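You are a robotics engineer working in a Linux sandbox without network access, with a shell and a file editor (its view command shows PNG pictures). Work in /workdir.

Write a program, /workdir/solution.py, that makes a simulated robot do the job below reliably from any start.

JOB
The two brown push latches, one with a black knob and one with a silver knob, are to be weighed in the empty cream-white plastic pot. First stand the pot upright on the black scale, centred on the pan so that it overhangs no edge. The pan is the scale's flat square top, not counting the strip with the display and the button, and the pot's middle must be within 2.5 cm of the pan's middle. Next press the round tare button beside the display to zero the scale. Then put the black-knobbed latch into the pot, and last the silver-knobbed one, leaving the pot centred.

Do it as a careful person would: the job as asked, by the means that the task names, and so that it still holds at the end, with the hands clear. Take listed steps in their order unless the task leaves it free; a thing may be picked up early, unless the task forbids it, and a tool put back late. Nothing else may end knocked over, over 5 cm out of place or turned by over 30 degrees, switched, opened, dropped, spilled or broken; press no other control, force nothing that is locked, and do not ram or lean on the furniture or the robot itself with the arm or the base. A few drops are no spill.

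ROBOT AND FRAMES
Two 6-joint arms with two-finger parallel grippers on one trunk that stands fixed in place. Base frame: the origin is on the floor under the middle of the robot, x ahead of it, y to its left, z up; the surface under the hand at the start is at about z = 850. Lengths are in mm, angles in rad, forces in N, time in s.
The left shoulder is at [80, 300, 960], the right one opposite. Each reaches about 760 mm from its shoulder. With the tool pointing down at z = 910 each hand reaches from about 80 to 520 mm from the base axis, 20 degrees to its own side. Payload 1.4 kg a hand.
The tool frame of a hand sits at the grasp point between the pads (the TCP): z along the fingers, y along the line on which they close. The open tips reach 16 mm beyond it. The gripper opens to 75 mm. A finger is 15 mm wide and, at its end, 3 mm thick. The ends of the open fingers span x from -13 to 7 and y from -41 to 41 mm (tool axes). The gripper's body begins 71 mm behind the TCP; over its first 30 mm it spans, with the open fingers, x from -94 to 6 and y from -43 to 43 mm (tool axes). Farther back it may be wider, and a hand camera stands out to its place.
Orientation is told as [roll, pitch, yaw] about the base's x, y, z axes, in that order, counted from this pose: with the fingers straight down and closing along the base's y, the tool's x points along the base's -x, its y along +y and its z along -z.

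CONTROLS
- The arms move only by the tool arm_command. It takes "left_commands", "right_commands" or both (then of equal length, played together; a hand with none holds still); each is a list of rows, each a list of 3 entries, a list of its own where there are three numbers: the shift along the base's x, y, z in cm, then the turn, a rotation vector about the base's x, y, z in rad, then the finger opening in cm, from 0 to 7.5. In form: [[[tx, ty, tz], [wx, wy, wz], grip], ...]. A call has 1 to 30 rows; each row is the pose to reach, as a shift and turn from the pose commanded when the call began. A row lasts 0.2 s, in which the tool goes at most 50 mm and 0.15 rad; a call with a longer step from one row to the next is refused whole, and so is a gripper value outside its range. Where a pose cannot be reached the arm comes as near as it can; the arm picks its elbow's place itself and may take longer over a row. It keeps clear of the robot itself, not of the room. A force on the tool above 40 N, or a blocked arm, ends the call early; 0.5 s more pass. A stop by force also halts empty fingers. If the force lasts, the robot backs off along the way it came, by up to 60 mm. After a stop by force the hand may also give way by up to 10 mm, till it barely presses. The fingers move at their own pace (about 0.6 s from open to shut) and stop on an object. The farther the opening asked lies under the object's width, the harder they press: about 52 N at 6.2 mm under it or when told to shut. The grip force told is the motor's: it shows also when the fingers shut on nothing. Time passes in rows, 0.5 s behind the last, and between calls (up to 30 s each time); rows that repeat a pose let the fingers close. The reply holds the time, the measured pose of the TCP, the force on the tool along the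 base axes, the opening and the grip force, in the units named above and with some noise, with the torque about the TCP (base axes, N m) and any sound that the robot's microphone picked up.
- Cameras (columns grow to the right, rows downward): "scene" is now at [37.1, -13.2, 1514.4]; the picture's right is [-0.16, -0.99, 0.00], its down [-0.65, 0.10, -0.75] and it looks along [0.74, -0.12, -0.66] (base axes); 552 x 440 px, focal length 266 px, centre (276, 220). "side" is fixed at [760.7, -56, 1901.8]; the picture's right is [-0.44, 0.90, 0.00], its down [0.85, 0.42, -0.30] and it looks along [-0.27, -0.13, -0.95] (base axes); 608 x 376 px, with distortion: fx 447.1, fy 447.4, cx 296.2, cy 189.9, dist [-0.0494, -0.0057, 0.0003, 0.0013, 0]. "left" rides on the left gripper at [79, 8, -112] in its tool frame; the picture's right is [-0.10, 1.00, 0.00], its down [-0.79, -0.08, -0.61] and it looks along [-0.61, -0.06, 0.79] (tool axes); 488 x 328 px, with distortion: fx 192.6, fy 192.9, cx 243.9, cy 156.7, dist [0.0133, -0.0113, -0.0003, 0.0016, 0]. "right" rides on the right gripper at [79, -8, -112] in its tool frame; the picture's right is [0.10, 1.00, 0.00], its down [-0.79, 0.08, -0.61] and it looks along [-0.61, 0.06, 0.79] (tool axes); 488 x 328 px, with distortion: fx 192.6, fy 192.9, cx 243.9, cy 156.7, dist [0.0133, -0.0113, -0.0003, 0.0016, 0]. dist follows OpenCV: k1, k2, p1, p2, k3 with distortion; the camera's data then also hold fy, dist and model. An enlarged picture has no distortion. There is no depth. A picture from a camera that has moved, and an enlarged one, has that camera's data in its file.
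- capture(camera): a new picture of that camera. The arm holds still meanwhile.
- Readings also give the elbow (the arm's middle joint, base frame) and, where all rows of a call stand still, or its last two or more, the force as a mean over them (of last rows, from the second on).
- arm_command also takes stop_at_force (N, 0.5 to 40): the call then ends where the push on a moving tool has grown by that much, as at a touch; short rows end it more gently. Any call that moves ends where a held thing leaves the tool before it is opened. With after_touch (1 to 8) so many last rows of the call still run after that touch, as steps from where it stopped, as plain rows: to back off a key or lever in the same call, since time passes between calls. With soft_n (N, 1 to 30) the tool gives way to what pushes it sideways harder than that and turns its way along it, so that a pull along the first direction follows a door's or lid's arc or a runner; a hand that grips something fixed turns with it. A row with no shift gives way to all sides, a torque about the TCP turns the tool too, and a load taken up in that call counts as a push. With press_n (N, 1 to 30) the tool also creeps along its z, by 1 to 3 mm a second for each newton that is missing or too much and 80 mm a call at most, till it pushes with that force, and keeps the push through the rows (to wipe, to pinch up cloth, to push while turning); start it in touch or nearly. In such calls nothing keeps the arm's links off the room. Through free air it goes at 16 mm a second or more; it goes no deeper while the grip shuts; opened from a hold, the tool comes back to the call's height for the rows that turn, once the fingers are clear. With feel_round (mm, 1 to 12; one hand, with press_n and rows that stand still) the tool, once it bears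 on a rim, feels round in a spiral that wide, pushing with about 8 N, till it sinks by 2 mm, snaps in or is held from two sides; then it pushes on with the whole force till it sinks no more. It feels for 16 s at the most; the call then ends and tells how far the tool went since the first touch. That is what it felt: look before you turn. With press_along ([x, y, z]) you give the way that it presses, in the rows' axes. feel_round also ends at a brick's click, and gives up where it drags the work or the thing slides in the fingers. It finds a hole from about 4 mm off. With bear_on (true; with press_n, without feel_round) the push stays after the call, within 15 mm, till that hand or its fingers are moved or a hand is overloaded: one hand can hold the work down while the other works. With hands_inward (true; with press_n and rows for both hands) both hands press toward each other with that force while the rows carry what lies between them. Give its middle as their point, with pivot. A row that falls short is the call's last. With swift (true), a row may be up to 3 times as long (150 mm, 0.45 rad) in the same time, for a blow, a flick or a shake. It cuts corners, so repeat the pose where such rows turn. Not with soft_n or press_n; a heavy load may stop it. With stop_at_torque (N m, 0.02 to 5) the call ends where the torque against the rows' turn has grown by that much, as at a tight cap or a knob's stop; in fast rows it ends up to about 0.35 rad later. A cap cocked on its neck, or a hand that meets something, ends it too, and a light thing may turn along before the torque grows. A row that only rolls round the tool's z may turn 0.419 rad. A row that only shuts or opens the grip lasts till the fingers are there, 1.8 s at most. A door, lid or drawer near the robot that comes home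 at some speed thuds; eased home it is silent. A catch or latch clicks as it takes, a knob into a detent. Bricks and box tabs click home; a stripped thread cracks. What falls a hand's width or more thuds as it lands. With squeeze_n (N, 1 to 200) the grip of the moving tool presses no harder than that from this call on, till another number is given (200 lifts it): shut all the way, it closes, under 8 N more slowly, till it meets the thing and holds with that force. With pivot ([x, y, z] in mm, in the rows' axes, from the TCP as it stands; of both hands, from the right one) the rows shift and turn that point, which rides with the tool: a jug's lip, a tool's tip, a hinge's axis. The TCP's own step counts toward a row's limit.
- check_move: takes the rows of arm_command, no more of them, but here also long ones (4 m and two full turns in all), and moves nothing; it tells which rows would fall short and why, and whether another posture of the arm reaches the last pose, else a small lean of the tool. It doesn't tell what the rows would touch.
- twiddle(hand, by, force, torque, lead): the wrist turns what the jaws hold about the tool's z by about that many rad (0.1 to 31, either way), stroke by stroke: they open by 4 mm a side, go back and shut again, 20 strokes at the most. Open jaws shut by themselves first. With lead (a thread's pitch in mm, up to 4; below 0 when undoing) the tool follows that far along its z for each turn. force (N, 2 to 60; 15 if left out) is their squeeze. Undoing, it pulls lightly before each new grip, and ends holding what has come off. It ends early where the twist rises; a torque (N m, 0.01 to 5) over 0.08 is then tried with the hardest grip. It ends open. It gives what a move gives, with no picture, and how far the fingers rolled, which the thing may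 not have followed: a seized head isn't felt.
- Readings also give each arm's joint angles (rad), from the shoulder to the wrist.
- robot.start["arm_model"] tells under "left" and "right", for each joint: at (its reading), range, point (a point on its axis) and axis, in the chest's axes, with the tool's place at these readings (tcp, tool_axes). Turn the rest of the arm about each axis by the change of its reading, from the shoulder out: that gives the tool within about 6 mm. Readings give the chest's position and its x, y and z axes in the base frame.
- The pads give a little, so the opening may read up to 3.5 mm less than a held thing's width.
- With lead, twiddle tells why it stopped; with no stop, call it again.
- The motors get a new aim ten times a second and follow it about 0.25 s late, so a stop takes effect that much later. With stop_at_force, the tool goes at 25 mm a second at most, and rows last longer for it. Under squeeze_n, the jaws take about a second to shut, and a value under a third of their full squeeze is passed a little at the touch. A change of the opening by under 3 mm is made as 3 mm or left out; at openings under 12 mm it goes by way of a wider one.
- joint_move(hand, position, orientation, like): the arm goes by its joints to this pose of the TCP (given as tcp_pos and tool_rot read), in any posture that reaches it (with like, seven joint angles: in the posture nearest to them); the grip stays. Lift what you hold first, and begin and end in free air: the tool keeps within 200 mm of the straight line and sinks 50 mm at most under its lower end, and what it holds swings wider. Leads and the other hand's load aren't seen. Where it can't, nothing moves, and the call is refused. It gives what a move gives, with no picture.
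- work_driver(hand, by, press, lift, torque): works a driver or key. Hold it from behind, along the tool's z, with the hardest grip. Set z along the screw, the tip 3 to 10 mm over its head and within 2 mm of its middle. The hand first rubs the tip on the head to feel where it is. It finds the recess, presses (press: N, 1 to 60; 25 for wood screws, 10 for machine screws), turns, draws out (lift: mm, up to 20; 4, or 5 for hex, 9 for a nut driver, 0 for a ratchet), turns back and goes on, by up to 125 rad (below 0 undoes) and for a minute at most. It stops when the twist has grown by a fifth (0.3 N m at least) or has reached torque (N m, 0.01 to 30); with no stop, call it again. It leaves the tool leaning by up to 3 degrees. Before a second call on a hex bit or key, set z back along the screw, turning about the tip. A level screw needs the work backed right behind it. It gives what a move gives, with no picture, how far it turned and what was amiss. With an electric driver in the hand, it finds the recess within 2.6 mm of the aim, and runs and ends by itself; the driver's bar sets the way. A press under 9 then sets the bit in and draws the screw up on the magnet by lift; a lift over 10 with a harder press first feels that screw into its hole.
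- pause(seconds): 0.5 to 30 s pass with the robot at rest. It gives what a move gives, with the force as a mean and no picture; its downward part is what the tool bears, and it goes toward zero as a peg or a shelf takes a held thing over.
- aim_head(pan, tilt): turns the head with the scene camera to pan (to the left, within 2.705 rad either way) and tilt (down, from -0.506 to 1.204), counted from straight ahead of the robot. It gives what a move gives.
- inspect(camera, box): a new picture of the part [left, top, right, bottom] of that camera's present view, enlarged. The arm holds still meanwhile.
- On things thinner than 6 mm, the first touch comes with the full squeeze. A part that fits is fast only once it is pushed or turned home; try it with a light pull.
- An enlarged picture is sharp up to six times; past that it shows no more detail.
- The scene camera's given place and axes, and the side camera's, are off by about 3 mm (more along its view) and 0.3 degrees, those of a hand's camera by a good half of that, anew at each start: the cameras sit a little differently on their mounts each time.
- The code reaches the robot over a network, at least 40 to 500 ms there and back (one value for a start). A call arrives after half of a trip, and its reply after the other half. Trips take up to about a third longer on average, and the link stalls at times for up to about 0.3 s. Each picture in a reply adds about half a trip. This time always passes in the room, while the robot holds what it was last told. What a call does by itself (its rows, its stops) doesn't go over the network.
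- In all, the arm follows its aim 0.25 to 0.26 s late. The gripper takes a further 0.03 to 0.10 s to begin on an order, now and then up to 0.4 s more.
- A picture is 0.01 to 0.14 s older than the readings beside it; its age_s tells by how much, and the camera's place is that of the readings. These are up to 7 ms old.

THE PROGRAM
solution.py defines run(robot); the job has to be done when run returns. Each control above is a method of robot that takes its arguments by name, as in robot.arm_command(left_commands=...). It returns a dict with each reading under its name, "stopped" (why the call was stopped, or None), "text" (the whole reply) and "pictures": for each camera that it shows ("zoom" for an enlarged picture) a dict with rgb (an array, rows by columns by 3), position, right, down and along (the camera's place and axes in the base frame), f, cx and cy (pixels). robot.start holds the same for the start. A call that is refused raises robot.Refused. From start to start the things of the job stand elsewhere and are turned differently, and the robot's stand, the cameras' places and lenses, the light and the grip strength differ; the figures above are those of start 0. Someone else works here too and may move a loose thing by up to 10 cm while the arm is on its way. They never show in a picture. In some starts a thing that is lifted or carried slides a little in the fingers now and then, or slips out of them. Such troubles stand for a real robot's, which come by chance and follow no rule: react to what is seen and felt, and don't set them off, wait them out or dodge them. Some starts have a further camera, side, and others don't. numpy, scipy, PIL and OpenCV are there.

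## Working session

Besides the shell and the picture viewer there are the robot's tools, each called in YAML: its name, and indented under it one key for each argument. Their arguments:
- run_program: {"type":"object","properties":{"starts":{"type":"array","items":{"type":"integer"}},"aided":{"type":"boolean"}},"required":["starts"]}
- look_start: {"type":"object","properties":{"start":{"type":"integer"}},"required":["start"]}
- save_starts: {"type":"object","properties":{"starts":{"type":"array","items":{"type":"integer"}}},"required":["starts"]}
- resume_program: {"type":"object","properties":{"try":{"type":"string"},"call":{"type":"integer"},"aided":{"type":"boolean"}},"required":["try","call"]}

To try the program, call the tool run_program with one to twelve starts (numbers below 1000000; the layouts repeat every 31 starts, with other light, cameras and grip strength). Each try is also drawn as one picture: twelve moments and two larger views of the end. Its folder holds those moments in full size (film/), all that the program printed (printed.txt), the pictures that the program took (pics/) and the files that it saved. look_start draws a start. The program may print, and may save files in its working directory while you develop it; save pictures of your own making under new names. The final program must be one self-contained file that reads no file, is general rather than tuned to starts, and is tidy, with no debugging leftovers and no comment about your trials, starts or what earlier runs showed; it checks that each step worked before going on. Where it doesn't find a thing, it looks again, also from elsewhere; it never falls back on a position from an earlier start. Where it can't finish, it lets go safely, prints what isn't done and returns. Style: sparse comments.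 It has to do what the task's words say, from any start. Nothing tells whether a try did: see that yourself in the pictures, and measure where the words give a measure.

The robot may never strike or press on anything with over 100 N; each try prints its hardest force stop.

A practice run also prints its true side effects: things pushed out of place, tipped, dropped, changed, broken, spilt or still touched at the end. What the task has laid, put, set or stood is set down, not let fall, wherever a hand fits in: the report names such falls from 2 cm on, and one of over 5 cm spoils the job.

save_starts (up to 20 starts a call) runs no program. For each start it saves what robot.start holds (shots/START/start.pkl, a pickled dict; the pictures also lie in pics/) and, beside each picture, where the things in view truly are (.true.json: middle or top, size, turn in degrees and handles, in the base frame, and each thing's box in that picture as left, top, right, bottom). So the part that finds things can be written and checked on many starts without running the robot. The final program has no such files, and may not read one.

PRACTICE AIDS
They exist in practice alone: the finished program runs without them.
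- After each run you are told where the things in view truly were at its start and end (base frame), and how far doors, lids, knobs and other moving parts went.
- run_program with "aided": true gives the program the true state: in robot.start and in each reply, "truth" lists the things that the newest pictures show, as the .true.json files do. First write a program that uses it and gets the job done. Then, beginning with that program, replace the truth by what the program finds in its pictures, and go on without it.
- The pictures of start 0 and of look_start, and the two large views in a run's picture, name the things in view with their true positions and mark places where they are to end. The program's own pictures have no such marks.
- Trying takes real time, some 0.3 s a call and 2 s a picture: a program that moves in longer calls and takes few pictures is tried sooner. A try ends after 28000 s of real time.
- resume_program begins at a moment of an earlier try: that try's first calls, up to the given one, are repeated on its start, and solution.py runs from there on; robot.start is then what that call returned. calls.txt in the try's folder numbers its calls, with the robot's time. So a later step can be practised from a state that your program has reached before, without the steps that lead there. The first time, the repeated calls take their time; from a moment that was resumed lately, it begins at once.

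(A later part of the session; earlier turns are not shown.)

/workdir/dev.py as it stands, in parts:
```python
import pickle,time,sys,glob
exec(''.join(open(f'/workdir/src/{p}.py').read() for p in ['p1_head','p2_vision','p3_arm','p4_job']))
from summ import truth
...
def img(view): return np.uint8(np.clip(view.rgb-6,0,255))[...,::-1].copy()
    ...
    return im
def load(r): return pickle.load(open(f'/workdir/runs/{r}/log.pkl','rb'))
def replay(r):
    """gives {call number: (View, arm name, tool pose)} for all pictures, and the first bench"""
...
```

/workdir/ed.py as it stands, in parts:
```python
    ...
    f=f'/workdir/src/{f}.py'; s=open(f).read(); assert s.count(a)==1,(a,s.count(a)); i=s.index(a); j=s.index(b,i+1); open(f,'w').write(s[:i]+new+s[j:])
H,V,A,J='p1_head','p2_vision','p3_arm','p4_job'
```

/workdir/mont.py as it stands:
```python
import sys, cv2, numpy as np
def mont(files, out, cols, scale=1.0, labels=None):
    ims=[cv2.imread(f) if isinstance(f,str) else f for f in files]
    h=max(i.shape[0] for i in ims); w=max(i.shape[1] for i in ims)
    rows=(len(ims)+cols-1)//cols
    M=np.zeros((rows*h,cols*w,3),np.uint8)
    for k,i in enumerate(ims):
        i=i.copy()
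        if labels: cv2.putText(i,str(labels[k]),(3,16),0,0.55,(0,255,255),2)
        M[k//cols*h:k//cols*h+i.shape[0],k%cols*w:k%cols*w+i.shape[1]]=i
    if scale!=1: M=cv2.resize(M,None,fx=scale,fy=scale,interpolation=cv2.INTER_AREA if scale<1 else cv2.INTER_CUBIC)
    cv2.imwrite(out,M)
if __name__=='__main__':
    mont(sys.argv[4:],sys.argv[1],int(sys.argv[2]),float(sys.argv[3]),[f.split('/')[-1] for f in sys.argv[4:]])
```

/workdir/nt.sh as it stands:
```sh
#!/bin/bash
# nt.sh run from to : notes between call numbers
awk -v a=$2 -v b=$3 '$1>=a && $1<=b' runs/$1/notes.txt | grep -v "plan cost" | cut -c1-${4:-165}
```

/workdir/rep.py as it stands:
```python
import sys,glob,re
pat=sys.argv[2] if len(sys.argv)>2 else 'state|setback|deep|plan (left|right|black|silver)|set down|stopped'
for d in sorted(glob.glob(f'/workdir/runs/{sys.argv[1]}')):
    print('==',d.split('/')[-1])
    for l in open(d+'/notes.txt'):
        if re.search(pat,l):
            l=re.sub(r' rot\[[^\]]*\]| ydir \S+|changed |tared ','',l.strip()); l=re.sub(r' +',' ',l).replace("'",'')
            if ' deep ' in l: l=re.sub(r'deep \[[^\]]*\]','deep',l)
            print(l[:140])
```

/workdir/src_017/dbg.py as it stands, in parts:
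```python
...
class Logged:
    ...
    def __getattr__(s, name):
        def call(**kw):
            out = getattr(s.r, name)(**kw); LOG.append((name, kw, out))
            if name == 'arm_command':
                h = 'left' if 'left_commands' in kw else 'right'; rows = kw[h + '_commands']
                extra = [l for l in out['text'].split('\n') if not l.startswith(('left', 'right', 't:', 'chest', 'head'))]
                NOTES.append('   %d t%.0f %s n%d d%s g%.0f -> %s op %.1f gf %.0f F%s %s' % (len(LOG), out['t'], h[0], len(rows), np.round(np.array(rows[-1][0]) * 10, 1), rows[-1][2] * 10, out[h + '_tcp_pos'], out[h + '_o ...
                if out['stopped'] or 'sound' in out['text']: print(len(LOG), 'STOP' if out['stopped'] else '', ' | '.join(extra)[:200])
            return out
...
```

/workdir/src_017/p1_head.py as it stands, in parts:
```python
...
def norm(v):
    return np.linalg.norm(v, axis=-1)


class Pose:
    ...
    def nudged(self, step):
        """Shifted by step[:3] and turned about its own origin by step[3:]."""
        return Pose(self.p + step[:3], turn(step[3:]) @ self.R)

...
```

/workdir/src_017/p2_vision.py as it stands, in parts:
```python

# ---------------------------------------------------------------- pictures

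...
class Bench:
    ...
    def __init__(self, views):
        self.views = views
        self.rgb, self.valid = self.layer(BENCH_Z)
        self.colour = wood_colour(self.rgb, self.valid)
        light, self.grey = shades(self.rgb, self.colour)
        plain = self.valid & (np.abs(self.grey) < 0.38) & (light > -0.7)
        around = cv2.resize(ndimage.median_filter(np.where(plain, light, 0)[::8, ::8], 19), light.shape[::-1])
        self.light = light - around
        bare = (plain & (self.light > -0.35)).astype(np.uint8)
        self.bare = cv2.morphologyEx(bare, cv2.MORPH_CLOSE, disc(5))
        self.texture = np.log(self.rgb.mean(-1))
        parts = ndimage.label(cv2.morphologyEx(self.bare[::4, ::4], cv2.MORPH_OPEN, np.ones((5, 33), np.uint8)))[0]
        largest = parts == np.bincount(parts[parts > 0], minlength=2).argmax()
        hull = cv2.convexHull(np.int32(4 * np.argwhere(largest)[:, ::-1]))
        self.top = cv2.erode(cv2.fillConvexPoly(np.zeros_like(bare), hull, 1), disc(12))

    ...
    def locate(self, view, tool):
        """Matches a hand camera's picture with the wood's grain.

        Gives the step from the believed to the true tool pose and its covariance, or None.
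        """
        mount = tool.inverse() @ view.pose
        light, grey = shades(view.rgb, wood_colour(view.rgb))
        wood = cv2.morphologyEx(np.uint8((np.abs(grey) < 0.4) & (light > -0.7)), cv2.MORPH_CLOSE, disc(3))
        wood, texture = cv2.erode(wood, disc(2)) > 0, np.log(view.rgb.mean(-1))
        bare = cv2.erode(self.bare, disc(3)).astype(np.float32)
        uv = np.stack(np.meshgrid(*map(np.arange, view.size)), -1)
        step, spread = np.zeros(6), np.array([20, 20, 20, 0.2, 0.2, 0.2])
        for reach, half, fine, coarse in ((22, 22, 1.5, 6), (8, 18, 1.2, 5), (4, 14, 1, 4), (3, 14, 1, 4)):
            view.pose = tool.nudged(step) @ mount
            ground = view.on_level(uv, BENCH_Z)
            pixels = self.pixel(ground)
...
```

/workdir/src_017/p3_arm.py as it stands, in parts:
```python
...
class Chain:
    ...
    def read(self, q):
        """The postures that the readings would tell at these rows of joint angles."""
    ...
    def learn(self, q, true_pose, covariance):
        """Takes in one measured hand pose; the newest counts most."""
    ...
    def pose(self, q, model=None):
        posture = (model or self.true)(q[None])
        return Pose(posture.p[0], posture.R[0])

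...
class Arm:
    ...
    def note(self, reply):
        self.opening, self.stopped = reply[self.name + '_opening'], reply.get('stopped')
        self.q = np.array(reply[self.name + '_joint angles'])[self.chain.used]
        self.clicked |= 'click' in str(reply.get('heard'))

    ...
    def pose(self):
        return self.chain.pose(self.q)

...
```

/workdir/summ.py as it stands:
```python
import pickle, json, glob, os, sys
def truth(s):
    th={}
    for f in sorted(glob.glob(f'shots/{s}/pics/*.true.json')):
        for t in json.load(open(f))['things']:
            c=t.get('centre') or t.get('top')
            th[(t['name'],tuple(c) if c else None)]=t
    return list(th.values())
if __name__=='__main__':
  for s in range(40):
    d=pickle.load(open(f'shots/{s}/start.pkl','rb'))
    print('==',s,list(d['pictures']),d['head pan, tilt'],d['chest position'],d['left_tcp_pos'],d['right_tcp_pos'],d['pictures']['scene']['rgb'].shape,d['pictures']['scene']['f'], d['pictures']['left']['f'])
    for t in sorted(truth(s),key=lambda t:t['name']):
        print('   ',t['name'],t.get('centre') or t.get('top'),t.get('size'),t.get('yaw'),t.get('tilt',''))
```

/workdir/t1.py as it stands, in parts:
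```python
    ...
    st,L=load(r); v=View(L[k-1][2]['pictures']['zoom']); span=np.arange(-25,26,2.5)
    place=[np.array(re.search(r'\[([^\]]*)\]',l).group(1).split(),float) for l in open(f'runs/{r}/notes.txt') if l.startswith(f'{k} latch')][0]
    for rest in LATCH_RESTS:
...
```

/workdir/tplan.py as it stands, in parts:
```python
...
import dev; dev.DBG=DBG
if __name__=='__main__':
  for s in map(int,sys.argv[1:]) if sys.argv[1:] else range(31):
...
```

run_program:
  starts: [84,85,86,87,88,89,90,91,123,113,100,93]

```text
start 84: the program ran to its end; ended at 258 s after 165 calls; force stops 0; side effects: none; picture: runs/017_start84/film.png
truly, at the start (base frame, mm): plastic pot middle [532.0, 354.0, 900.0], turned -145.0 degrees; parts scale pan top [538.0, 32.0, 868.0], turned -90.0 degrees; parts scale tare button middle [434.0, -23.0, 869.0], slid to -0.0 (shut 0.0, open 2.0); push latch middle [337.0, -172.0, 865.0], turned -23.0 degrees; push latch middle [472.0, -244.0, 865.0], turned 169.0 degrees; van curtain middle [530.0, 699.0, 851.0], its own corners [[367.0, 909.0, 851.0], [367.0, 505.0, 851.0], [685.0, 497.0, 851.0], [684.0, 899.0, 851.0]], 100% lying open; charging socket middle [690.0, -118.0, 875.0], turned 0.0 degrees; parts scale middle [520.0, 32.0, 859.0], turned -90.0 degrees
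truly, at the end (base frame, mm): plastic pot middle [540.0, 31.0, 918.0], turned 180.0 degrees; parts scale pan top [538.0, 32.0, 868.0], turned -90.0 degrees; parts scale tare button middle [434.0, -23.0, 869.0], slid to -0.0 (shut 0.0, open 2.0); push latch middle [554.0, 36.0, 906.0], turned 25.0 degrees; push latch middle [519.0, 26.0, 906.0], turned -159.0 degrees; van curtain middle [530.0, 699.0, 851.0], its own corners [[367.0, 909.0, 851.0], [367.0, 505.0, 851.0], [685.0, 497.0, 851.0], [684.0, 899.0, 851.0]], 100% lying open
truly, parts that move: parts scale tare button slides from 0 (shut) to 2 (open) mm: -0 at the start, -0 to 2 on the way, -0 at the end
Done: the pot is centred, the scale was zeroed and both latches are in.
calls 165 pics 77 cpu 43

start 85: the program ran to its end; ended at 292 s after 215 calls; force stops 0; side effects: none; picture: runs/017_start85/film.png
truly, at the start (base frame, mm): plastic pot middle [590.0, 149.0, 900.0], turned -155.0 degrees; parts scale pan top [588.0, -103.0, 868.0], turned -90.0 degrees; parts scale tare button middle [484.0, -158.0, 869.0], slid to -0.0 (shut 0.0, open 2.0); push latch middle [558.0, -230.0, 865.0], turned -27.0 degrees; push latch middle [700.0, -398.0, 865.0], turned -9.0 degrees; parts scale middle [570.0, -103.0, 859.0], turned -90.0 degrees; charging socket middle [740.0, -253.0, 875.0], turned 0.0 degrees; van curtain middle [580.0, 699.0, 851.0], its own corners [[417.0, 909.0, 851.0], [417.0, 505.0, 851.0], [735.0, 497.0, 851.0], [734.0, 899.0, 851.0]], 100% lying open
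truly, at the end (base frame, mm): plastic pot middle [594.0, -102.0, 918.0], turned 177.0 degrees; parts scale pan top [588.0, -103.0, 868.0], turned -90.0 degrees; parts scale tare button middle [484.0, -158.0, 869.0], slid to -0.0 (shut 0.0, open 2.0); push latch middle [606.0, -94.0, 887.0], turned -57.0 degrees; push latch middle [584.0, -125.0, 897.0], turned -33.0 degrees
truly, parts that move: parts scale tare button slides from 0 (shut) to 2 (open) mm: -0 at the start, -0 to 2 on the way, -0 at the end
167 STOP stopped in row 5 (right hand): the held thing left the tool; the commanded pose is now the measured one
Setback: the right arm was stopped: stopped in row 5 (right hand): the held thing left the tool; the commanded pose is now the measured one
Done: the pot is centred, the scale was zeroed and both latches are in.
calls 215 pics 101 cpu 44

start 86: the program ran to its end; ended at 305 s after 198 calls; force stops 0; side effects: none; picture: runs/017_start86/film.png
truly, at the start (base frame, mm): plastic pot middle [447.0, 165.0, 900.0], turned 67.0 degrees; parts scale pan top [588.0, -102.0, 868.0], turned -90.0 degrees; parts scale tare button middle [484.0, -157.0, 869.0], slid to -0.0 (shut 0.0, open 2.0); push latch middle [504.0, -333.0, 865.0], turned -123.0 degrees; push latch middle [659.0, -435.0, 865.0], turned -170.0 degrees; parts scale middle [570.0, -102.0, 859.0], turned -90.0 degrees; charging socket middle [740.0, -252.0, 875.0], turned 0.0 degrees; van curtain middle [580.0, 699.0, 851.0], its own corners [[417.0, 909.0, 851.0], [417.0, 505.0, 851.0], [735.0, 497.0, 851.0], [734.0, 899.0, 851.0]], 100% lying open
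truly, at the end (base frame, mm): plastic pot middle [583.0, -97.0, 918.0], turned 22.0 degrees; parts scale pan top [588.0, -102.0, 868.0], turned -90.0 degrees; parts scale tare button middle [484.0, -157.0, 869.0], slid to -0.0 (shut 0.0, open 2.0); push latch middle [590.0, -95.0, 903.0], turned 130.0 degrees; push latch middle [591.0, -94.0, 949.0], turned -159.0 degrees
truly, parts that move: parts scale tare button slides from 0 (shut) to 2 (open) mm: -0 at the start, -0 to 2 on the way, -0 at the end
Setback: the pot is not where it was expected
Done: the pot is centred, the scale was zeroed and both latches are in.
calls 198 pics 92 cpu 35

start 87: the program ran to its end; ended at 307 s after 218 calls; force stops 0; side effects: none; picture: runs/017_start87/film.png
truly, at the start (base frame, mm): plastic pot middle [579.0, 330.0, 900.0], turned 4.0 degrees; parts scale pan top [588.0, -17.0, 868.0], turned -90.0 degrees; parts scale tare button middle [484.0, -72.0, 869.0], slid to -0.0 (shut 0.0, open 2.0); push latch middle [535.0, -167.0, 865.0], turned -89.0 degrees; push latch middle [580.0, -249.0, 865.0], turned -106.0 degrees; van curtain middle [580.0, 699.0, 851.0], its own corners [[417.0, 909.0, 851.0], [417.0, 505.0, 851.0], [735.0, 497.0, 851.0], [734.0, 899.0, 851.0]], 100% lying open; parts scale middle [570.0, -17.0, 859.0], turned -90.0 degrees; charging socket middle [740.0, -167.0, 875.0], turned 0.0 degrees
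truly, at the end (base frame, mm): plastic pot middle [597.0, -12.0, 918.0], turned -28.0 degrees; parts scale pan top [588.0, -17.0, 868.0], turned -90.0 degrees; parts scale tare button middle [484.0, -72.0, 869.0], slid to -0.0 (shut 0.0, open 2.0); push latch middle [607.0, -8.0, 887.0], turned -158.0 degrees; push latch middle [584.0, -15.0, 909.0], turned 20.0 degrees
truly, parts that move: parts scale tare button slides from 0 (shut) to 2 (open) mm: -0 at the start, -0 to 2 on the way, -0 at the end
Done: the pot is centred, the scale was zeroed and both latches are in.
calls 218 pics 101 cpu 44

start 88: the program ran to its end; ended at 289 s after 177 calls; force stops 0; side effects: none; picture: runs/017_start88/film.png
truly, at the start (base frame, mm): plastic pot middle [510.0, 231.0, 900.0], turned 77.0 degrees; parts scale pan top [588.0, -95.0, 868.0], turned -90.0 degrees; parts scale tare button middle [484.0, -150.0, 869.0], slid to -0.0 (shut 0.0, open 2.0); push latch middle [470.0, -263.0, 865.0], turned 43.0 degrees; push latch middle [726.0, -345.0, 865.0], turned -116.0 degrees; parts scale middle [570.0, -95.0, 859.0], turned -90.0 degrees; charging socket middle [740.0, -245.0, 875.0], turned 0.0 degrees
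truly, at the end (base frame, mm): plastic pot middle [597.0, -97.0, 918.0], turned 49.0 degrees; parts scale pan top [588.0, -95.0, 868.0], turned -90.0 degrees; parts scale tare button middle [484.0, -150.0, 869.0], slid to -0.0 (shut 0.0, open 2.0); push latch middle [578.0, -109.0, 889.0], turned 112.0 degrees; push latch middle [615.0, -95.0, 905.0], turned -174.0 degrees
truly, parts that move: parts scale tare button slides from 0 (shut) to 2 (open) mm: -0 at the start, -0 to 2 on the way, -0 at the end
Setback: the latch is not where it was expected
Done: the pot is centred, the scale was zeroed and both latches are in.
calls 177 pics 85 cpu 40

start 89: the program ran to its end; ended at 258 s after 181 calls; force stops 0; side effects: none; picture: runs/017_start89/film.png
truly, at the start (base frame, mm): plastic pot middle [448.0, 317.0, 900.0], turned 134.0 degrees; parts scale pan top [588.0, 125.0, 868.0], turned -90.0 degrees; parts scale tare button middle [484.0, 70.0, 869.0], slid to -0.0 (shut 0.0, open 2.0); push latch middle [470.0, -19.0, 865.0], turned -44.0 degrees; push latch middle [603.0, -51.0, 865.0], turned -167.0 degrees; van curtain middle [580.0, 699.0, 851.0], its own corners [[417.0, 909.0, 851.0], [417.0, 505.0, 851.0], [735.0, 497.0, 851.0], [734.0, 899.0, 851.0]], 100% lying open; charging socket middle [740.0, -25.0, 875.0], turned 0.0 degrees
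truly, at the end (base frame, mm): plastic pot middle [590.0, 120.0, 918.0], turned 121.0 degrees; parts scale pan top [588.0, 125.0, 868.0], turned -90.0 degrees; parts scale tare button middle [484.0, 70.0, 869.0], slid to -0.0 (shut 0.0, open 2.0); push latch middle [588.0, 108.0, 888.0], turned 66.0 degrees; push latch middle [595.0, 136.0, 906.0], turned 162.0 degrees
truly, parts that move: parts scale tare button slides from 0 (shut) to 2 (open) mm: -0 at the start, -0 to 2 on the way, -0 at the end
Setback: the latch is not where it was expected
Done: the pot is centred, the scale was zeroed and both latches are in.
calls 181 pics 85 cpu 37

start 90: the program ran to its end; ended at 331 s after 219 calls; force stops 0; side effects: none; picture: runs/017_start90/film.png
truly, at the start (base frame, mm): plastic pot middle [576.0, 195.0, 900.0], turned -50.0 degrees; parts scale pan top [687.0, -50.0, 868.0], turned -90.0 degrees; parts scale tare button middle [583.0, -105.0, 869.0], slid to -0.0 (shut 0.0, open 2.0); push latch middle [512.0, -248.0, 865.0], turned -72.0 degrees; push latch middle [687.0, -337.0, 865.0], turned -127.0 degrees; parts scale middle [669.0, -50.0, 859.0], turned -90.0 degrees; van curtain middle [580.0, 699.0, 851.0], its own corners [[417.0, 909.0, 851.0], [417.0, 505.0, 851.0], [735.0, 497.0, 851.0], [734.0, 899.0, 851.0]], 100% lying open
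truly, at the end (base frame, mm): plastic pot middle [685.0, -45.0, 918.0], turned -98.0 degrees; parts scale pan top [687.0, -50.0, 868.0], turned -90.0 degrees; parts scale tare button middle [583.0, -105.0, 869.0], slid to -0.0 (shut 0.0, open 2.0); push latch middle [708.0, -39.0, 903.0], turned 22.0 degrees; push latch middle [664.0, -43.0, 889.0], turned -101.0 degrees
truly, parts that move: parts scale tare button slides from 0 (shut) to 2 (open) mm: -0 at the start, -0 to 2 on the way, -0 at the end
Done: the pot is centred, the scale was zeroed and both latches are in.
calls 219 pics 101 cpu 45

start 91: the program ran to its end; ended at 282 s after 173 calls; force stops 0; side effects: none; picture: runs/017_start91/film.png
truly, at the start (base frame, mm): plastic pot middle [502.0, 271.0, 900.0], turned -89.0 degrees; parts scale pan top [688.0, 45.0, 868.0], turned -90.0 degrees; parts scale tare button middle [584.0, -10.0, 869.0], slid to -0.0 (shut 0.0, open 2.0); push latch middle [521.0, -85.0, 865.0], turned -39.0 degrees; push latch middle [666.0, -280.0, 865.0], turned 15.0 degrees; lining carpet piece middle [752.0, -532.0, 851.0], its own corners [[630.0, -407.0, 854.0], [625.0, -645.0, 851.0], [866.0, -652.0, 852.0], [871.0, -413.0, 851.0]], 100% lying open; parts scale middle [670.0, 45.0, 859.0], turned -90.0 degrees
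truly, at the end (base frame, mm): plastic pot middle [686.0, 48.0, 918.0], turned -97.0 degrees; parts scale pan top [688.0, 45.0, 868.0], turned -90.0 degrees; parts scale tare button middle [584.0, -10.0, 869.0], slid to -0.0 (shut 0.0, open 2.0); push latch middle [673.0, 47.0, 889.0], turned 47.0 degrees; push latch middle [702.0, 39.0, 906.0], turned 53.0 degrees; arch pattern middle [0.0, -746.0, 1373.0], turned 180.0 degrees
truly, parts that move: parts scale tare button slides from 0 (shut) to 2 (open) mm: -0 at the start, -0 to 1.6 on the way, -0 at the end
Done: the pot is centred, the scale was zeroed and both latches are in.
calls 173 pics 74 cpu 31

start 123: the program ran to its end; ended at 295 s after 198 calls; force stops 0; side effects: none; picture: runs/017_start123/film.png
truly, at the start (base frame, mm): plastic pot middle [556.0, 259.0, 900.0], turned -78.0 degrees; parts scale pan top [688.0, -38.0, 868.0], turned -90.0 degrees; parts scale tare button middle [584.0, -93.0, 869.0], slid to -0.0 (shut 0.0, open 2.0); push latch middle [485.0, -187.0, 865.0], turned -96.0 degrees; push latch middle [663.0, -326.0, 865.0], turned 12.0 degrees; parts scale middle [670.0, -38.0, 859.0], turned -90.0 degrees; van curtain middle [680.0, 599.0, 851.0], its own corners [[517.0, 809.0, 851.0], [517.0, 405.0, 851.0], [835.0, 397.0, 851.0], [834.0, 799.0, 851.0]], 100% lying open
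truly, at the end (base frame, mm): plastic pot middle [688.0, -40.0, 918.0], turned -61.0 degrees; parts scale pan top [688.0, -38.0, 868.0], turned -90.0 degrees; parts scale tare button middle [584.0, -93.0, 869.0], slid to -0.0 (shut 0.0, open 2.0); push latch middle [697.0, -44.0, 887.0], turned 41.0 degrees; push latch middle [675.0, -21.0, 889.0], turned 40.0 degrees
truly, parts that move: parts scale tare button slides from 0 (shut) to 2 (open) mm: -0 at the start, -0 to 2 on the way, -0 at the end
Done: the pot is centred, the scale was zeroed and both latches are in.
calls 198 pics 87 cpu 34

start 113: the program ran to its end; ended at 345 s after 197 calls; force stops 0; side effects: none; picture: runs/017_start113/film.png
truly, at the start (base frame, mm): plastic pot middle [472.0, 284.0, 900.0], turned -87.0 degrees; parts scale pan top [588.0, 8.0, 868.0], turned -90.0 degrees; parts scale tare button middle [484.0, -47.0, 869.0], slid to -0.0 (shut 0.0, open 2.0); push latch middle [418.0, -175.0, 865.0], turned -51.0 degrees; push latch middle [736.0, -229.0, 865.0], turned 151.0 degrees; parts scale middle [570.0, 8.0, 859.0], turned -90.0 degrees; charging socket middle [740.0, -142.0, 875.0], turned 0.0 degrees; van curtain middle [580.0, 599.0, 851.0], its own corners [[417.0, 809.0, 851.0], [417.0, 405.0, 851.0], [735.0, 397.0, 851.0], [734.0, 799.0, 851.0]], 100% lying open
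truly, at the end (base frame, mm): plastic pot middle [584.0, 9.0, 918.0], turned -115.0 degrees; parts scale pan top [588.0, 8.0, 868.0], turned -90.0 degrees; parts scale tare button middle [484.0, -47.0, 869.0], slid to -0.0 (shut 0.0, open 2.0); push latch middle [584.0, 9.0, 888.0], turned 1.0 degrees; push latch middle [595.0, 13.0, 915.0], turned -160.0 degrees; van curtain middle [580.0, 599.0, 851.0], its own corners [[417.0, 809.0, 851.0], [417.0, 405.0, 851.0], [735.0, 397.0, 851.0], [734.0, 799.0, 851.0]], 100% lying open
truly, parts that move: parts scale tare button slides from 0 (shut) to 2 (open) mm: -0 at the start, -0 to 0.7 on the way, -0 at the end
Setback: the pot is not where it was expected
Done: the pot is centred, the scale was zeroed and both latches are in.
calls 197 pics 98 cpu 59

start 100: the program ran to its end; ended at 279 s after 161 calls; force stops 0; side effects: none; picture: runs/017_start100/film.png
truly, at the start (base frame, mm): plastic pot middle [474.0, 73.0, 900.0], turned 102.0 degrees; parts scale pan top [588.0, -251.0, 868.0], turned -90.0 degrees; parts scale tare button middle [484.0, -306.0, 869.0], slid to -0.0 (shut 0.0, open 2.0); push latch middle [464.0, -407.0, 865.0], turned -86.0 degrees; push latch middle [706.0, -548.0, 865.0], turned -25.0 degrees; parts scale middle [570.0, -251.0, 859.0], turned -90.0 degrees; charging socket middle [740.0, -401.0, 875.0], turned 0.0 degrees; van curtain middle [580.0, 649.0, 851.0], its own corners [[417.0, 859.0, 851.0], [417.0, 455.0, 851.0], [735.0, 447.0, 851.0], [734.0, 849.0, 851.0]], 100% lying open
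truly, at the end (base frame, mm): plastic pot middle [592.0, -250.0, 918.0], turned 62.0 degrees; parts scale pan top [588.0, -251.0, 868.0], turned -90.0 degrees; parts scale tare button middle [484.0, -306.0, 869.0], slid to -0.0 (shut 0.0, open 2.0); push latch middle [597.0, -252.0, 887.0], turned -145.0 degrees; push latch middle [579.0, -248.0, 913.0], turned 5.0 degrees; van curtain middle [580.0, 649.0, 851.0], its own corners [[417.0, 859.0, 851.0], [417.0, 455.0, 851.0], [735.0, 447.0, 851.0], [734.0, 849.0, 851.0]], 100% lying open
truly, parts that move: parts scale tare button slides from 0 (shut) to 2 (open) mm: -0 at the start, -0 to 2 on the way, -0 at the end
Done: the pot is centred, the scale was zeroed and both latches are in.
calls 161 pics 73 cpu 33

start 93: the program ran to its end; ended at 237 s after 170 calls; force stops 0; side effects: none; picture: runs/017_start93/film.png
truly, at the start (base frame, mm): plastic pot middle [594.0, 83.0, 900.0], turned -139.0 degrees; parts scale pan top [538.0, -197.0, 868.0], turned -90.0 degrees; parts scale tare button middle [434.0, -252.0, 869.0], slid to -0.0 (shut 0.0, open 2.0); push latch middle [497.0, -425.0, 865.0], turned -30.0 degrees; push latch middle [670.0, -503.0, 865.0], turned 157.0 degrees; parts scale middle [520.0, -197.0, 859.0], turned -90.0 degrees; charging socket middle [690.0, -347.0, 875.0], turned 0.0 degrees; lining carpet piece middle [602.0, -682.0, 851.0], its own corners [[480.0, -557.0, 854.0], [475.0, -795.0, 851.0], [716.0, -802.0, 852.0], [721.0, -563.0, 851.0]], 100% lying open
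truly, at the end (base frame, mm): plastic pot middle [530.0, -198.0, 918.0], turned -144.0 degrees; parts scale pan top [538.0, -197.0, 868.0], turned -90.0 degrees; parts scale tare button middle [434.0, -252.0, 869.0], slid to -0.0 (shut 0.0, open 2.0); push latch middle [539.0, -201.0, 887.0], turned -152.0 degrees; push latch middle [518.0, -202.0, 911.0], turned -167.0 degrees; van curtain middle [530.0, 749.0, 851.0], its own corners [[367.0, 959.0, 851.0], [367.0, 555.0, 851.0], [685.0, 547.0, 851.0], [684.0, 949.0, 851.0]], 100% lying open
truly, parts that move: parts scale tare button slides from 0 (shut) to 2 (open) mm: -0 at the start, -0 to 2 on the way, -0 at the end
Done: the pot is centred, the scale was zeroed and both latches are in.
calls 170 pics 73 cpu 33
```

```bash
cd /workdir && diff -r src src_017 && echo same; python rep.py '017_start86' 'deep|latch plan|release plan|held latch|state|setback' | cut -c1-120; python rep.py '017_start113' 'press|click|display|setback|state' | cut -c1-120; ls runs/017_start86/ | grep -E "deep|pot" | tr '\n' ' '
```

```text
same
== 017_start86
19 state inf [-142.1 267. ] None False [black, silver]
33 setback the pot is not where it was expected
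46 state inf [-136.8 340.8] False False [black, silver]
90 state 2.15 [-0. 2.1] True False [black, silver]
117 state 2.14 [-0. 2.1] True True [black, silver]
117 latch plan black right [ 498.5 -351.1 869.5] pitch 25 head 58 32.80
131 held latch [ 509.5 -331.1 884.5] 0.85 [ 0.05 -1.14 -0.31 -0.02 0. 0.01]
131 release plan [15.3 5.8 77.4] pitch 40 head 21 25.87
136 held latch [ 595. -95.4 1021.7] 0.84 [-0.77 0.28 2.18 0.03 0.03 -0.01]
139 held latch [ 594.8 -97.5 1002.8] 0.87 [-0.08 -0.07 0.03 0. -0. 0. ]
146 deep [ 1.6 -0.1 2.2] lowest 23.77 tilt 63.71 mid 53.97
158 state 8.47 [3.3 7.8] True True [silver]
158 latch plan silver right [ 666.7 -431.6 883.5] pitch 47 head -4 25.00
172 held latch [ 673.5 -431.4 877.9] 0.80 [-5.08 1.83 6.38 0.21 0.03 0.17]
172 release plan [-1.2 -0.5 86.6] pitch 40 head 21 15.98
176 held latch [598.7 -91.1 999.4] 0.83 [ 0.65 -0.04 -0.46 -0.01 0.02 0. ]
178 held latch [600.7 -90. 993.4] 0.87 [ 0.07 0. -0.09 0. 0. -0. ]
186 deep [6. 1.4 8.8] lowest 61.27 tilt 7.70 mid 72.67
198 state 6.65 [-4.5 4.9] True True []
== 017_start113
17 display None None
20 state inf [-117.3 278.6] None False [black, silver]
32 setback the pot is not where it was expected
42 display None None
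45 state inf [-117.3 277.5] None False [black, silver]
87 display arr None
91 state 6.70 [ 6.2 -2.5] None False [black, silver]
106 t186 r n8 d[ 2.6 2.1 -17.9] g0 -> [484.5, -50.9, 885.2] op 0.0 gf 42 F[0. 0. 3.] heard: click
106 press [ 1.4 -0.9 -1.7] True
117 display arr 0.96
121 state 6.58 [ 6.1 -2.5] True True [black, silver]
160 display arr 0.97
161 state 4.25 [-4.2 -0. ] True True [silver]
197 display arr 0.73
197 state 3.88 [-3.9 0.1] True True []
d016_pot.jpg d031_watch_pot.jpg d033_watch_pot.jpg d043_pot.jpg d058_watch_pot.jpg d060_watch_pot.jpg d064_watch_pot.jpg d067_held_pot.jpg d071_held_pot.jpg d074_held_pot.jpg d087_pot.jpg d094_watch_pot.jpg d114_pot.jpg d136_watch_pot.jpg d139_watch_pot.jpg d146_deep.jpg d156_pot.jpg d176_watch_pot.jpg d178_watch_pot.jpg d186_deep.jpg d197_pot.jpg 
```

```bash
cd /workdir && python mont.py v/a.png 3 0.8 runs/017_start86/d156_pot.jpg runs/017_start86/d186_deep.jpg runs/017_start86/d197_pot.jpg runs/017_start113/d031_watch_pot.jpg runs/017_start113/d032_watch_pot.jpg runs/017_start113/d042_display.jpg 2>&1 | tail -1; ./nt.sh 017_start86 178 189 140; ./nt.sh 017_start113 20 33 140;  ./nt.sh 017_start113 102 108 140; ls runs/017_start113 | grep watch_pot | head -4
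```

```text
AttributeError: 'NoneType' object has no attribute 'shape'
178 fix [ 594.2  -92.  1015.2] pitch 40 head 21 ydir 111/0 [ 1.3 -0.8  1.2] [ 0.1 -0.4 -0. ] sd [1.1 3.1 1.4]
178 held latch [600.7 -90.  993.4] rot[ -13.   -3. -158.] 0.87 [ 0.07  0.   -0.09  0.    0.   -0.  ]
178 watch pot [597.1 -91.  868.1] rot[-0. -0.  0.] 0.87 [ 0.27 -0.57 -2.08 -0.   -0.    0.  ]
   179 t280 r n5 d[  0.9  -1.6 -31.2] g0 -> [590.2, -88.9, 994.9] op 32.8 gf 34 F[13.  4.  2.] 
   180 t281 r n3 d[  1.8  -2.2 -14.7] g0 -> [591.1, -90.2, 979.1] op 32.8 gf 33 F[7. 2. 2.] 
   181 t282 r n2 d[ 0.1  0.9 -7.5] g0 -> [592.8, -88.4, 977.5] op 32.8 gf 34 F[7. 3. 2.] 
   182 t284 r n5 d[ -1.4  -0.9 -24.6] g0 -> [594.2, -87.9, 975.4] op 32.8 gf 33 F[-2. -1.  1.] 
   183 t286 r n3 d[ -5.2  -3.  -11. ] g0 -> [595.5, -88.8, 974.7] op 32.8 gf 33 F[-1.  0.  4.] 
   184 t287 r n3 d[-5.3  0.9 -8.4] g0 -> [595.9, -86.5, 974.0] op 32.8 gf 34 F[1. 0. 6.] 
   185 t288 r n3 d[-3.4 -6.5 -7.5] g0 -> [596.2, -88.0, 973.5] op 32.8 gf 34 F[-1. -1.  6.] 
186 fix [601.6 -90.2 961.4] pitch 42 head 21 ydir 111/-0 [0.5 0.8 3.2] [ 0.1 -0.4  0.1] sd [0.9 2.3 1. ]
186 deep [597.1 -91.  868.1] rot[-0. -0.  0.] [6.  1.4 8.8] lowest 61.27 tilt 7.70 mid 72.67
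   187 t290 r n3 d[0. 0. 0.] g43 -> [589.4, -91.5, 958.7] op 42.5 gf 0 F[-1.  0.  4.] 
   188 t293 r n9 d[ 2.9  4.8 72.9] g43 -> [580.4, -94.3, 1008.1] op 42.8 gf 0 F[-7. -3. -4.] 
   189 t294 r n2 d[0.2 0.1 7.7] g43 -> [580.7, -94.5, 1017.1] op 42.8 gf 0 F[-8. -3. -4.] 
20 latch [ 414.4 -175.7  857.5] rot[ -0.  -0. -51.] 0.70 -0.09
20 state inf [-117.3  278.6] changed None tared False ['black', 'silver']
20 pot plan left [454.6 241.4 944.3] pitch 45 head -10 ydir 80/0
   21 t35 l n14 d[ 168.1 -308.2  -10.3] g45 -> [367.5, 253.8, 1055.0] op 45.0 gf 0 F[-2. -0. -1.] 
22 fix [ 367.4  254.  1054.8] pitch 13 head -7 ydir 82/0 none
   23 t40 l n14 d[-53.6  74.1   8. ] g45 -> [313.5, 328.3, 1060.8] op 45.0 gf 0 F[ 2. -0.  2.] 
24 fix [ 313.3  328.3 1060.6] pitch 14 head 7 ydir 96/0 none
   25 t44 l n14 d[  36.3 -149.6   -3.3] g45 -> [347.8, 179.2, 1058.6] op 45.0 gf 0 F[-2.  2. -2.] 
26 fix [ 348.   179.3 1058.8] pitch 14 head -23 ydir 67/-0 none
   27 t48 l n14 d[  1.4 230.    1.3] g45 -> [354.6, 408.3, 1060.9] op 45.0 gf 0 F[5. 1. 4.] 
28 fix [ 354.6  408.6 1060.9] pitch 14 head 20 ydir 110/0 none
   29 t52 l n14 d[ -90.5 -265.3    1.9] g45 -> [260.8, 143.7, 1061.4] op 45.0 gf 0 F[ 2. -1.  3.] 
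30 fix [ 260.8  143.6 1061.3] pitch 15 head -37 ydir 53/-0 none
   31 t57 l n16 d[196.5  95.9 -64.5] g45 -> [458.2, 237.9, 1002.6] op 45.0 gf 0 F[ 2. -1.  1.] 
32 fix [ 458.1  238.  1002.6] pitch 45 head -11 ydir 79/0 none
32 watch pot [467.5 279.9 861.1] rot[  0.  -0. -10.] 0.37 [-1.32 -7.23 11.12 -0.   -0.    0.  ]
32 setback the pot is not where it was expected
   33 t58 l n2 d[ 1.1 -0.2  5.8] g45 -> [457.0, 238.1, 1001.7] op 45.0 gf 0 F[-3. -0. -3.] 
   102 t180 r n3 d[ -2.1   3.7 -10.3] g0 -> [483.2, -48.6, 896.9] op 0.0 gf 42 F[-0. -1.  1.] 
   103 t181 r n2 d[ 1.6 -4.1 -5.5] g0 -> [482.5, -51.8, 888.3] op 0.0 gf 41 F[-0.  1.  1.] 
   104 t182 r n2 d[5.2 3.7 4.4] g0 -> [486.7, -48.3, 892.2] op 0.0 gf 42 F[-4. -2.  0.] 
   105 t183 r n3 d[-6.8 -4.6  5.1] g0 -> [481.1, -52.8, 886.8] op 0.0 gf 42 F[ 5.  3. -1.] 
   106 t186 r n8 d[  2.6   2.1 -17.9] g0 -> [484.5, -50.9, 885.2] op 0.0 gf 42 F[0. 0. 3.] heard: click
106 press [ 1.4 -0.9 -1.7] True
   107 t188 r n6 d[-0.5  5.2 51.8] g0 -> [484.0, -49.2, 922.7] op 0.0 gf 41 F[ 3.  2. -1.] 
   108 t190 r n7 d[-0.6 -0.1 70.8] g0 -> [483.9, -48.8, 1001.9] op 0.0 gf 42 F[-0.  0. -0.] 
d032_watch_pot.jpg
d057_watch_pot.jpg
d059_watch_pot.jpg
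d063_watch_pot.jpg
```

```bash
cd /workdir && python mont.py v/a.png 3 0.8 runs/017_start86/d156_pot.jpg runs/017_start86/d186_deep.jpg runs/017_start86/d197_pot.jpg runs/017_start113/d032_watch_pot.jpg runs/017_start113/d057_watch_pot.jpg runs/017_start113/d042_display.jpg; grep " fix " runs/017_start113/notes.txt | awk '{printf "%s:%s ", $1, ($NF=="none"?"-":"ok")}'; echo; for d in runs/01[237]_*; do echo -n "${d:14}:$(grep -c ' fix .*none' $d/notes.txt)/$(grep -c ' fix ' $d/notes.txt) "; done
```

```text
22:- 24:- 26:- 28:- 30:- 32:- 47:- 49:- 51:- 53:ok 55:- 57:- 59:- 63:- 66:- 70:- 73:ok 93:ok 95:ok 97:ok 101:ok 123:ok 126:ok 128:ok 132:ok 136:ok 141:ok 144:ok 149:- 163:ok 165:ok 167:ok 172:ok 176:ok 179:ok 182:ok 186:ok 
62:0/27 63:0/30 64:0/32 65:0/21 66:0/28 67:2/29 68:7/38 69:0/27 70:0/27 71:0/37 75:0/28 92:7/28 72:0/28 73:3/32 74:0/29 76:3/28 77:1/28 78:2/32 79:0/30 80:5/30 81:0/29 82:0/20 83:0/27 96:0/27 100:0/27 113:16/37 123:9/34 84:0/28 85:0/38 86:11/37 87:0/37 88:0/30 89:2/30 90:9/37 91:9/28 93:0/27 
```

View /workdir/v/a.png

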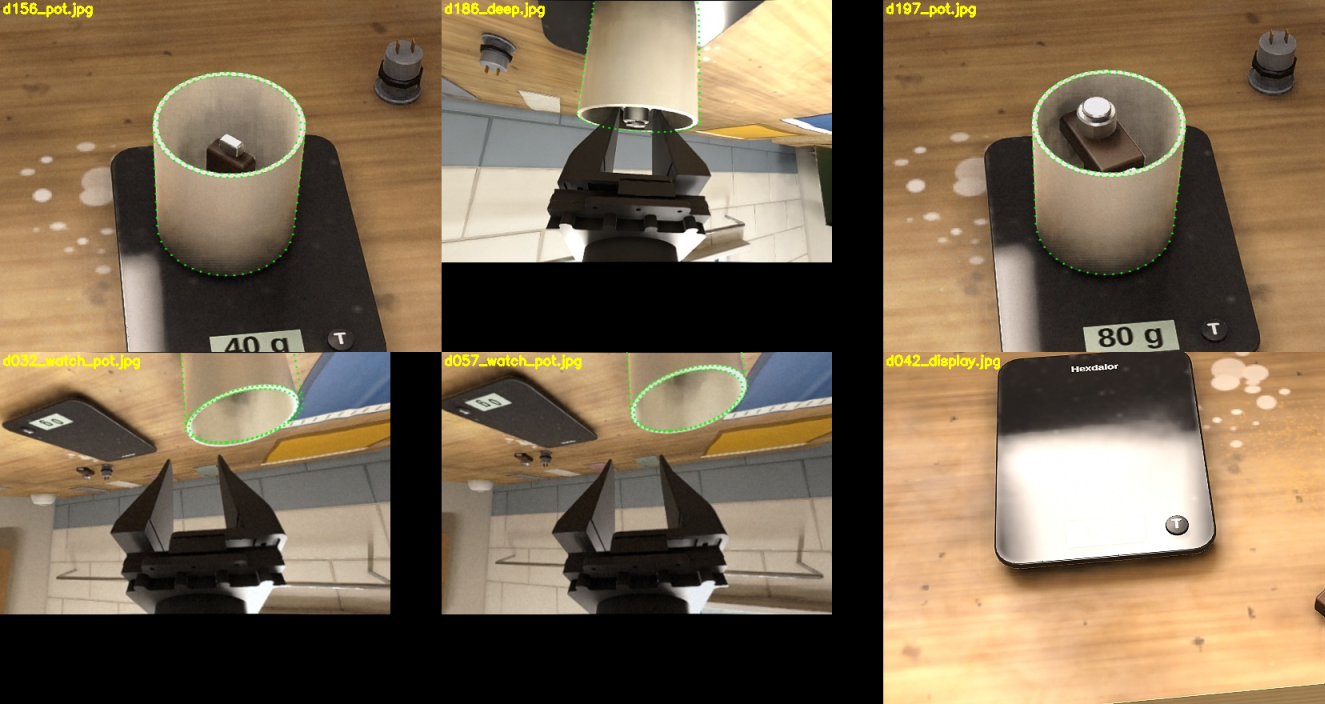

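```bash
cd /workdir && cat > t3.py <<'E'
from dev import *
tiles=[]
for r,ks in (('017_start113',(22,26,53)),('017_start86',None)):
    V,B=replay(r)
    if ks is None:
        ks=[int(l.split()[0]) for l in open(f'runs/{r}/notes.txt') if ' fix ' in l and l.strip().endswith('none')]; print(ks); ks=ks[:3]
    m=np.uint8(np.clip(B.rgb-6,0,255))[...,::-1].copy(); m[B.bare==0]=m[B.bare==0]//2+np.uint8((90,0,0))
    row=[cv2.resize(m[::-1,::-1],(600,300),interpolation=cv2.INTER_AREA)]+[cv2.resize(img(V[k][0])[::-1,::-1],(400,300),interpolation=cv2.INTER_AREA) for k in ks]
    tiles.append(np.hstack(row))
cv2.imwrite('v/a.png',np.vstack(tiles))
E
python t3.py
```

```text
[21, 23, 27, 48, 50, 52, 54, 58, 60, 64, 67]
```

View /workdir/v/a.png

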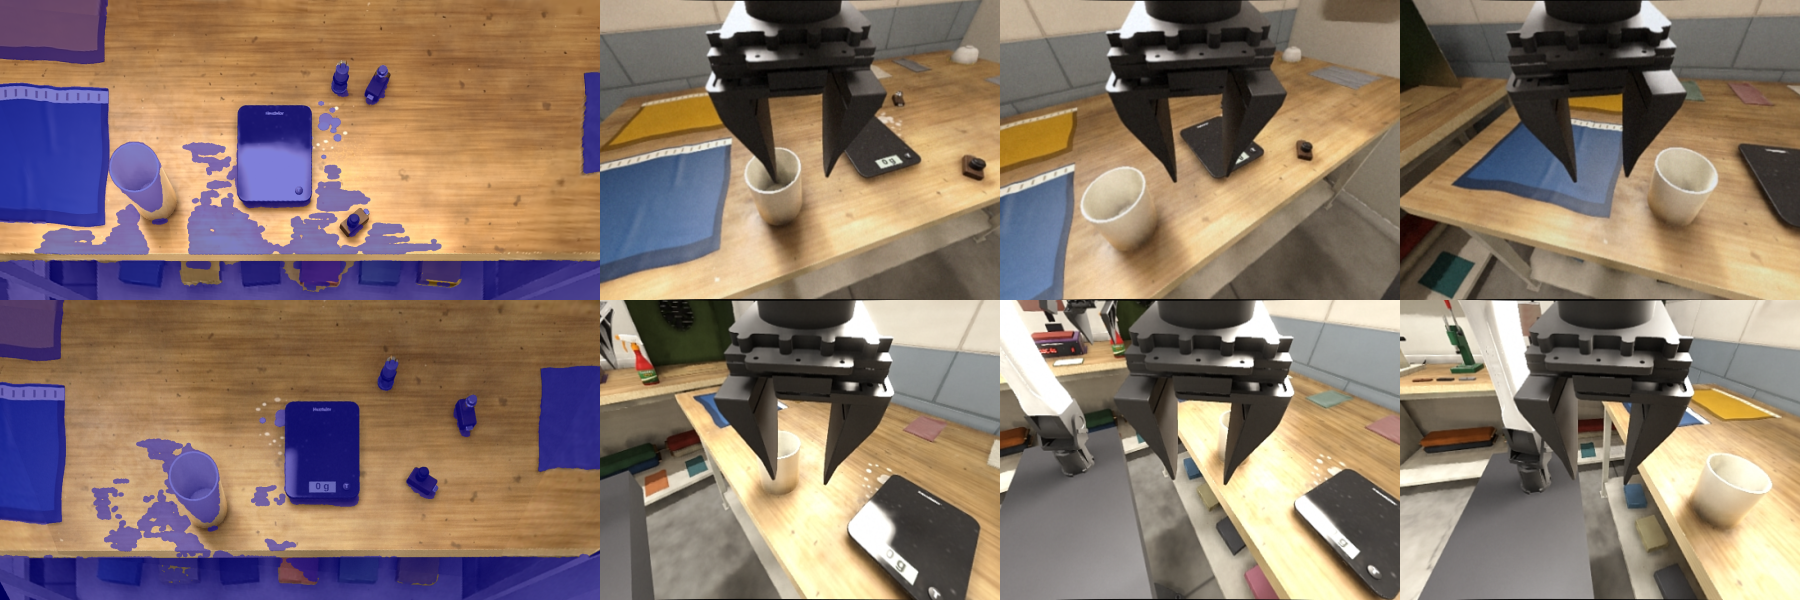

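```bash
cd /workdir && cat > tloc.py <<'E'
import sys,pickle,glob,numpy as np
from multiprocessing import Pool
base=''.join(open(f'/workdir/src/{p}.py').read() for p in ['p1_head','p2_vision','p3_arm'])
def variant(k):
    s=base
    if k:
        s=s.replace("plain = self.valid & (np.abs(self.grey) < 0.38) & (light > -0.7)",f"plain = self.valid & (self.grey > -0.38) & (self.grey < 0.38 + {k} * np.maximum(light, 0)) & (light > -0.7)")
        s=s.replace("np.uint8((np.abs(grey) < 0.4) & (light > -0.7))",f"np.uint8((grey > -0.4) & (grey < 0.4 + {k} * np.maximum(light, 0)) & (light > -0.7))")
    return s
def job(a):
    r,k=a; G={}; exec(variant(k) if isinstance(k,(int,float)) else base,G); st,L=pickle.load(open(f'runs/{r}/log.pkl','rb'))
    class Rb: start=st
    A={h:G['Arm'](Rb,h) for h in('left','right')}; zs=[]; out=[]; B=None
    for i,(n,kw,o) in enumerate(L[:92]):
        if n=='arm_command':
            for h in A:
                if h+'_commands' in kw: A[h].note(o)
        if n=='capture' and kw['camera']=='scene': zs=[]
        if n=='inspect' or (n=='capture' and kw['camera']=='scene'):
            zs.append(G['View'](list(o['pictures'].values())[0]))
            if len(zs)==4: B=G['Bench'](list(zs))
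        elif n=='capture':
            a=A[kw['camera']]; v=G['View'](o['pictures'][a.name],a.pose@a.mount); had=len(a.chain.fixes); f=B.locate(v,a.pose)
            if f: a.chain.learn(a.q,a.pose.nudged(f[0]),f[1])
            out.append('-' if not f else 'F' if not had else str(min(9,int(np.degrees(np.linalg.norm(f[0][3:]))*2))))
    return ''.join(out)
if __name__=='__main__':
    ks=eval(sys.argv[1]); R=sys.argv[2:]
    with Pool(2) as p: res=p.map(job,[(r,k) for r in R for k in ks])
    for i,r in enumerate(R): print(r[9:].ljust(4),' '.join(x.ljust(19) for x in res[i*len(ks):(i+1)*len(ks)]))
E
export OMP_NUM_THREADS=1; time python tloc.py '(0,0.6,1.2,2.0)' 017_start113 017_start86 012_start68 013_start80 013_start73 013_start76 017_start90 017_start91 012_start92 012_start67 017_start84 011_start49
```

```text
113  ----------------F   F31001010002100-0   F2200100-003110-0   F11000002000000-0  
86   --F-220----1----100 --F-220----11000100 F211000000-00000000 F211000000-00000000
68   ------F-1-0F1000    F-010-000--F0000    F0010-000-0F0000    F0000-000--F0000   
80   F100200000F000      F100200000F000      F100200000F100      F100100000F100     
73   F-22--0100000000    F-110-0000000000    F-110-0000000000    --F21-0100000000   
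76   F0-1--00F000000     F0-10001F000100     F0100000F000000     F0100001F000000    
90   -F1-100--000000     F01-000--010000     F01-000--000000     F01-000--000000    
91   F0--0-00F10000      F0--0-00F10000      F0--1-00F10000      F0--1-00F10000     
92   F0-----1F100000     F0--0--1F100000     F0------F100000     F0--1--1F100000    
67   F120-0001-100       F120-10010100       F120-10010100       F120-10010100      
84   F2000020F00011      F2000020F00011      F2000-20F00001      F2000-20F00001     
49   F211100100F000      F110100000F000      F10011-000F000      F100100000F000     
real	2m54.487s
user	5m18.926s
sys	0m11.485s
```

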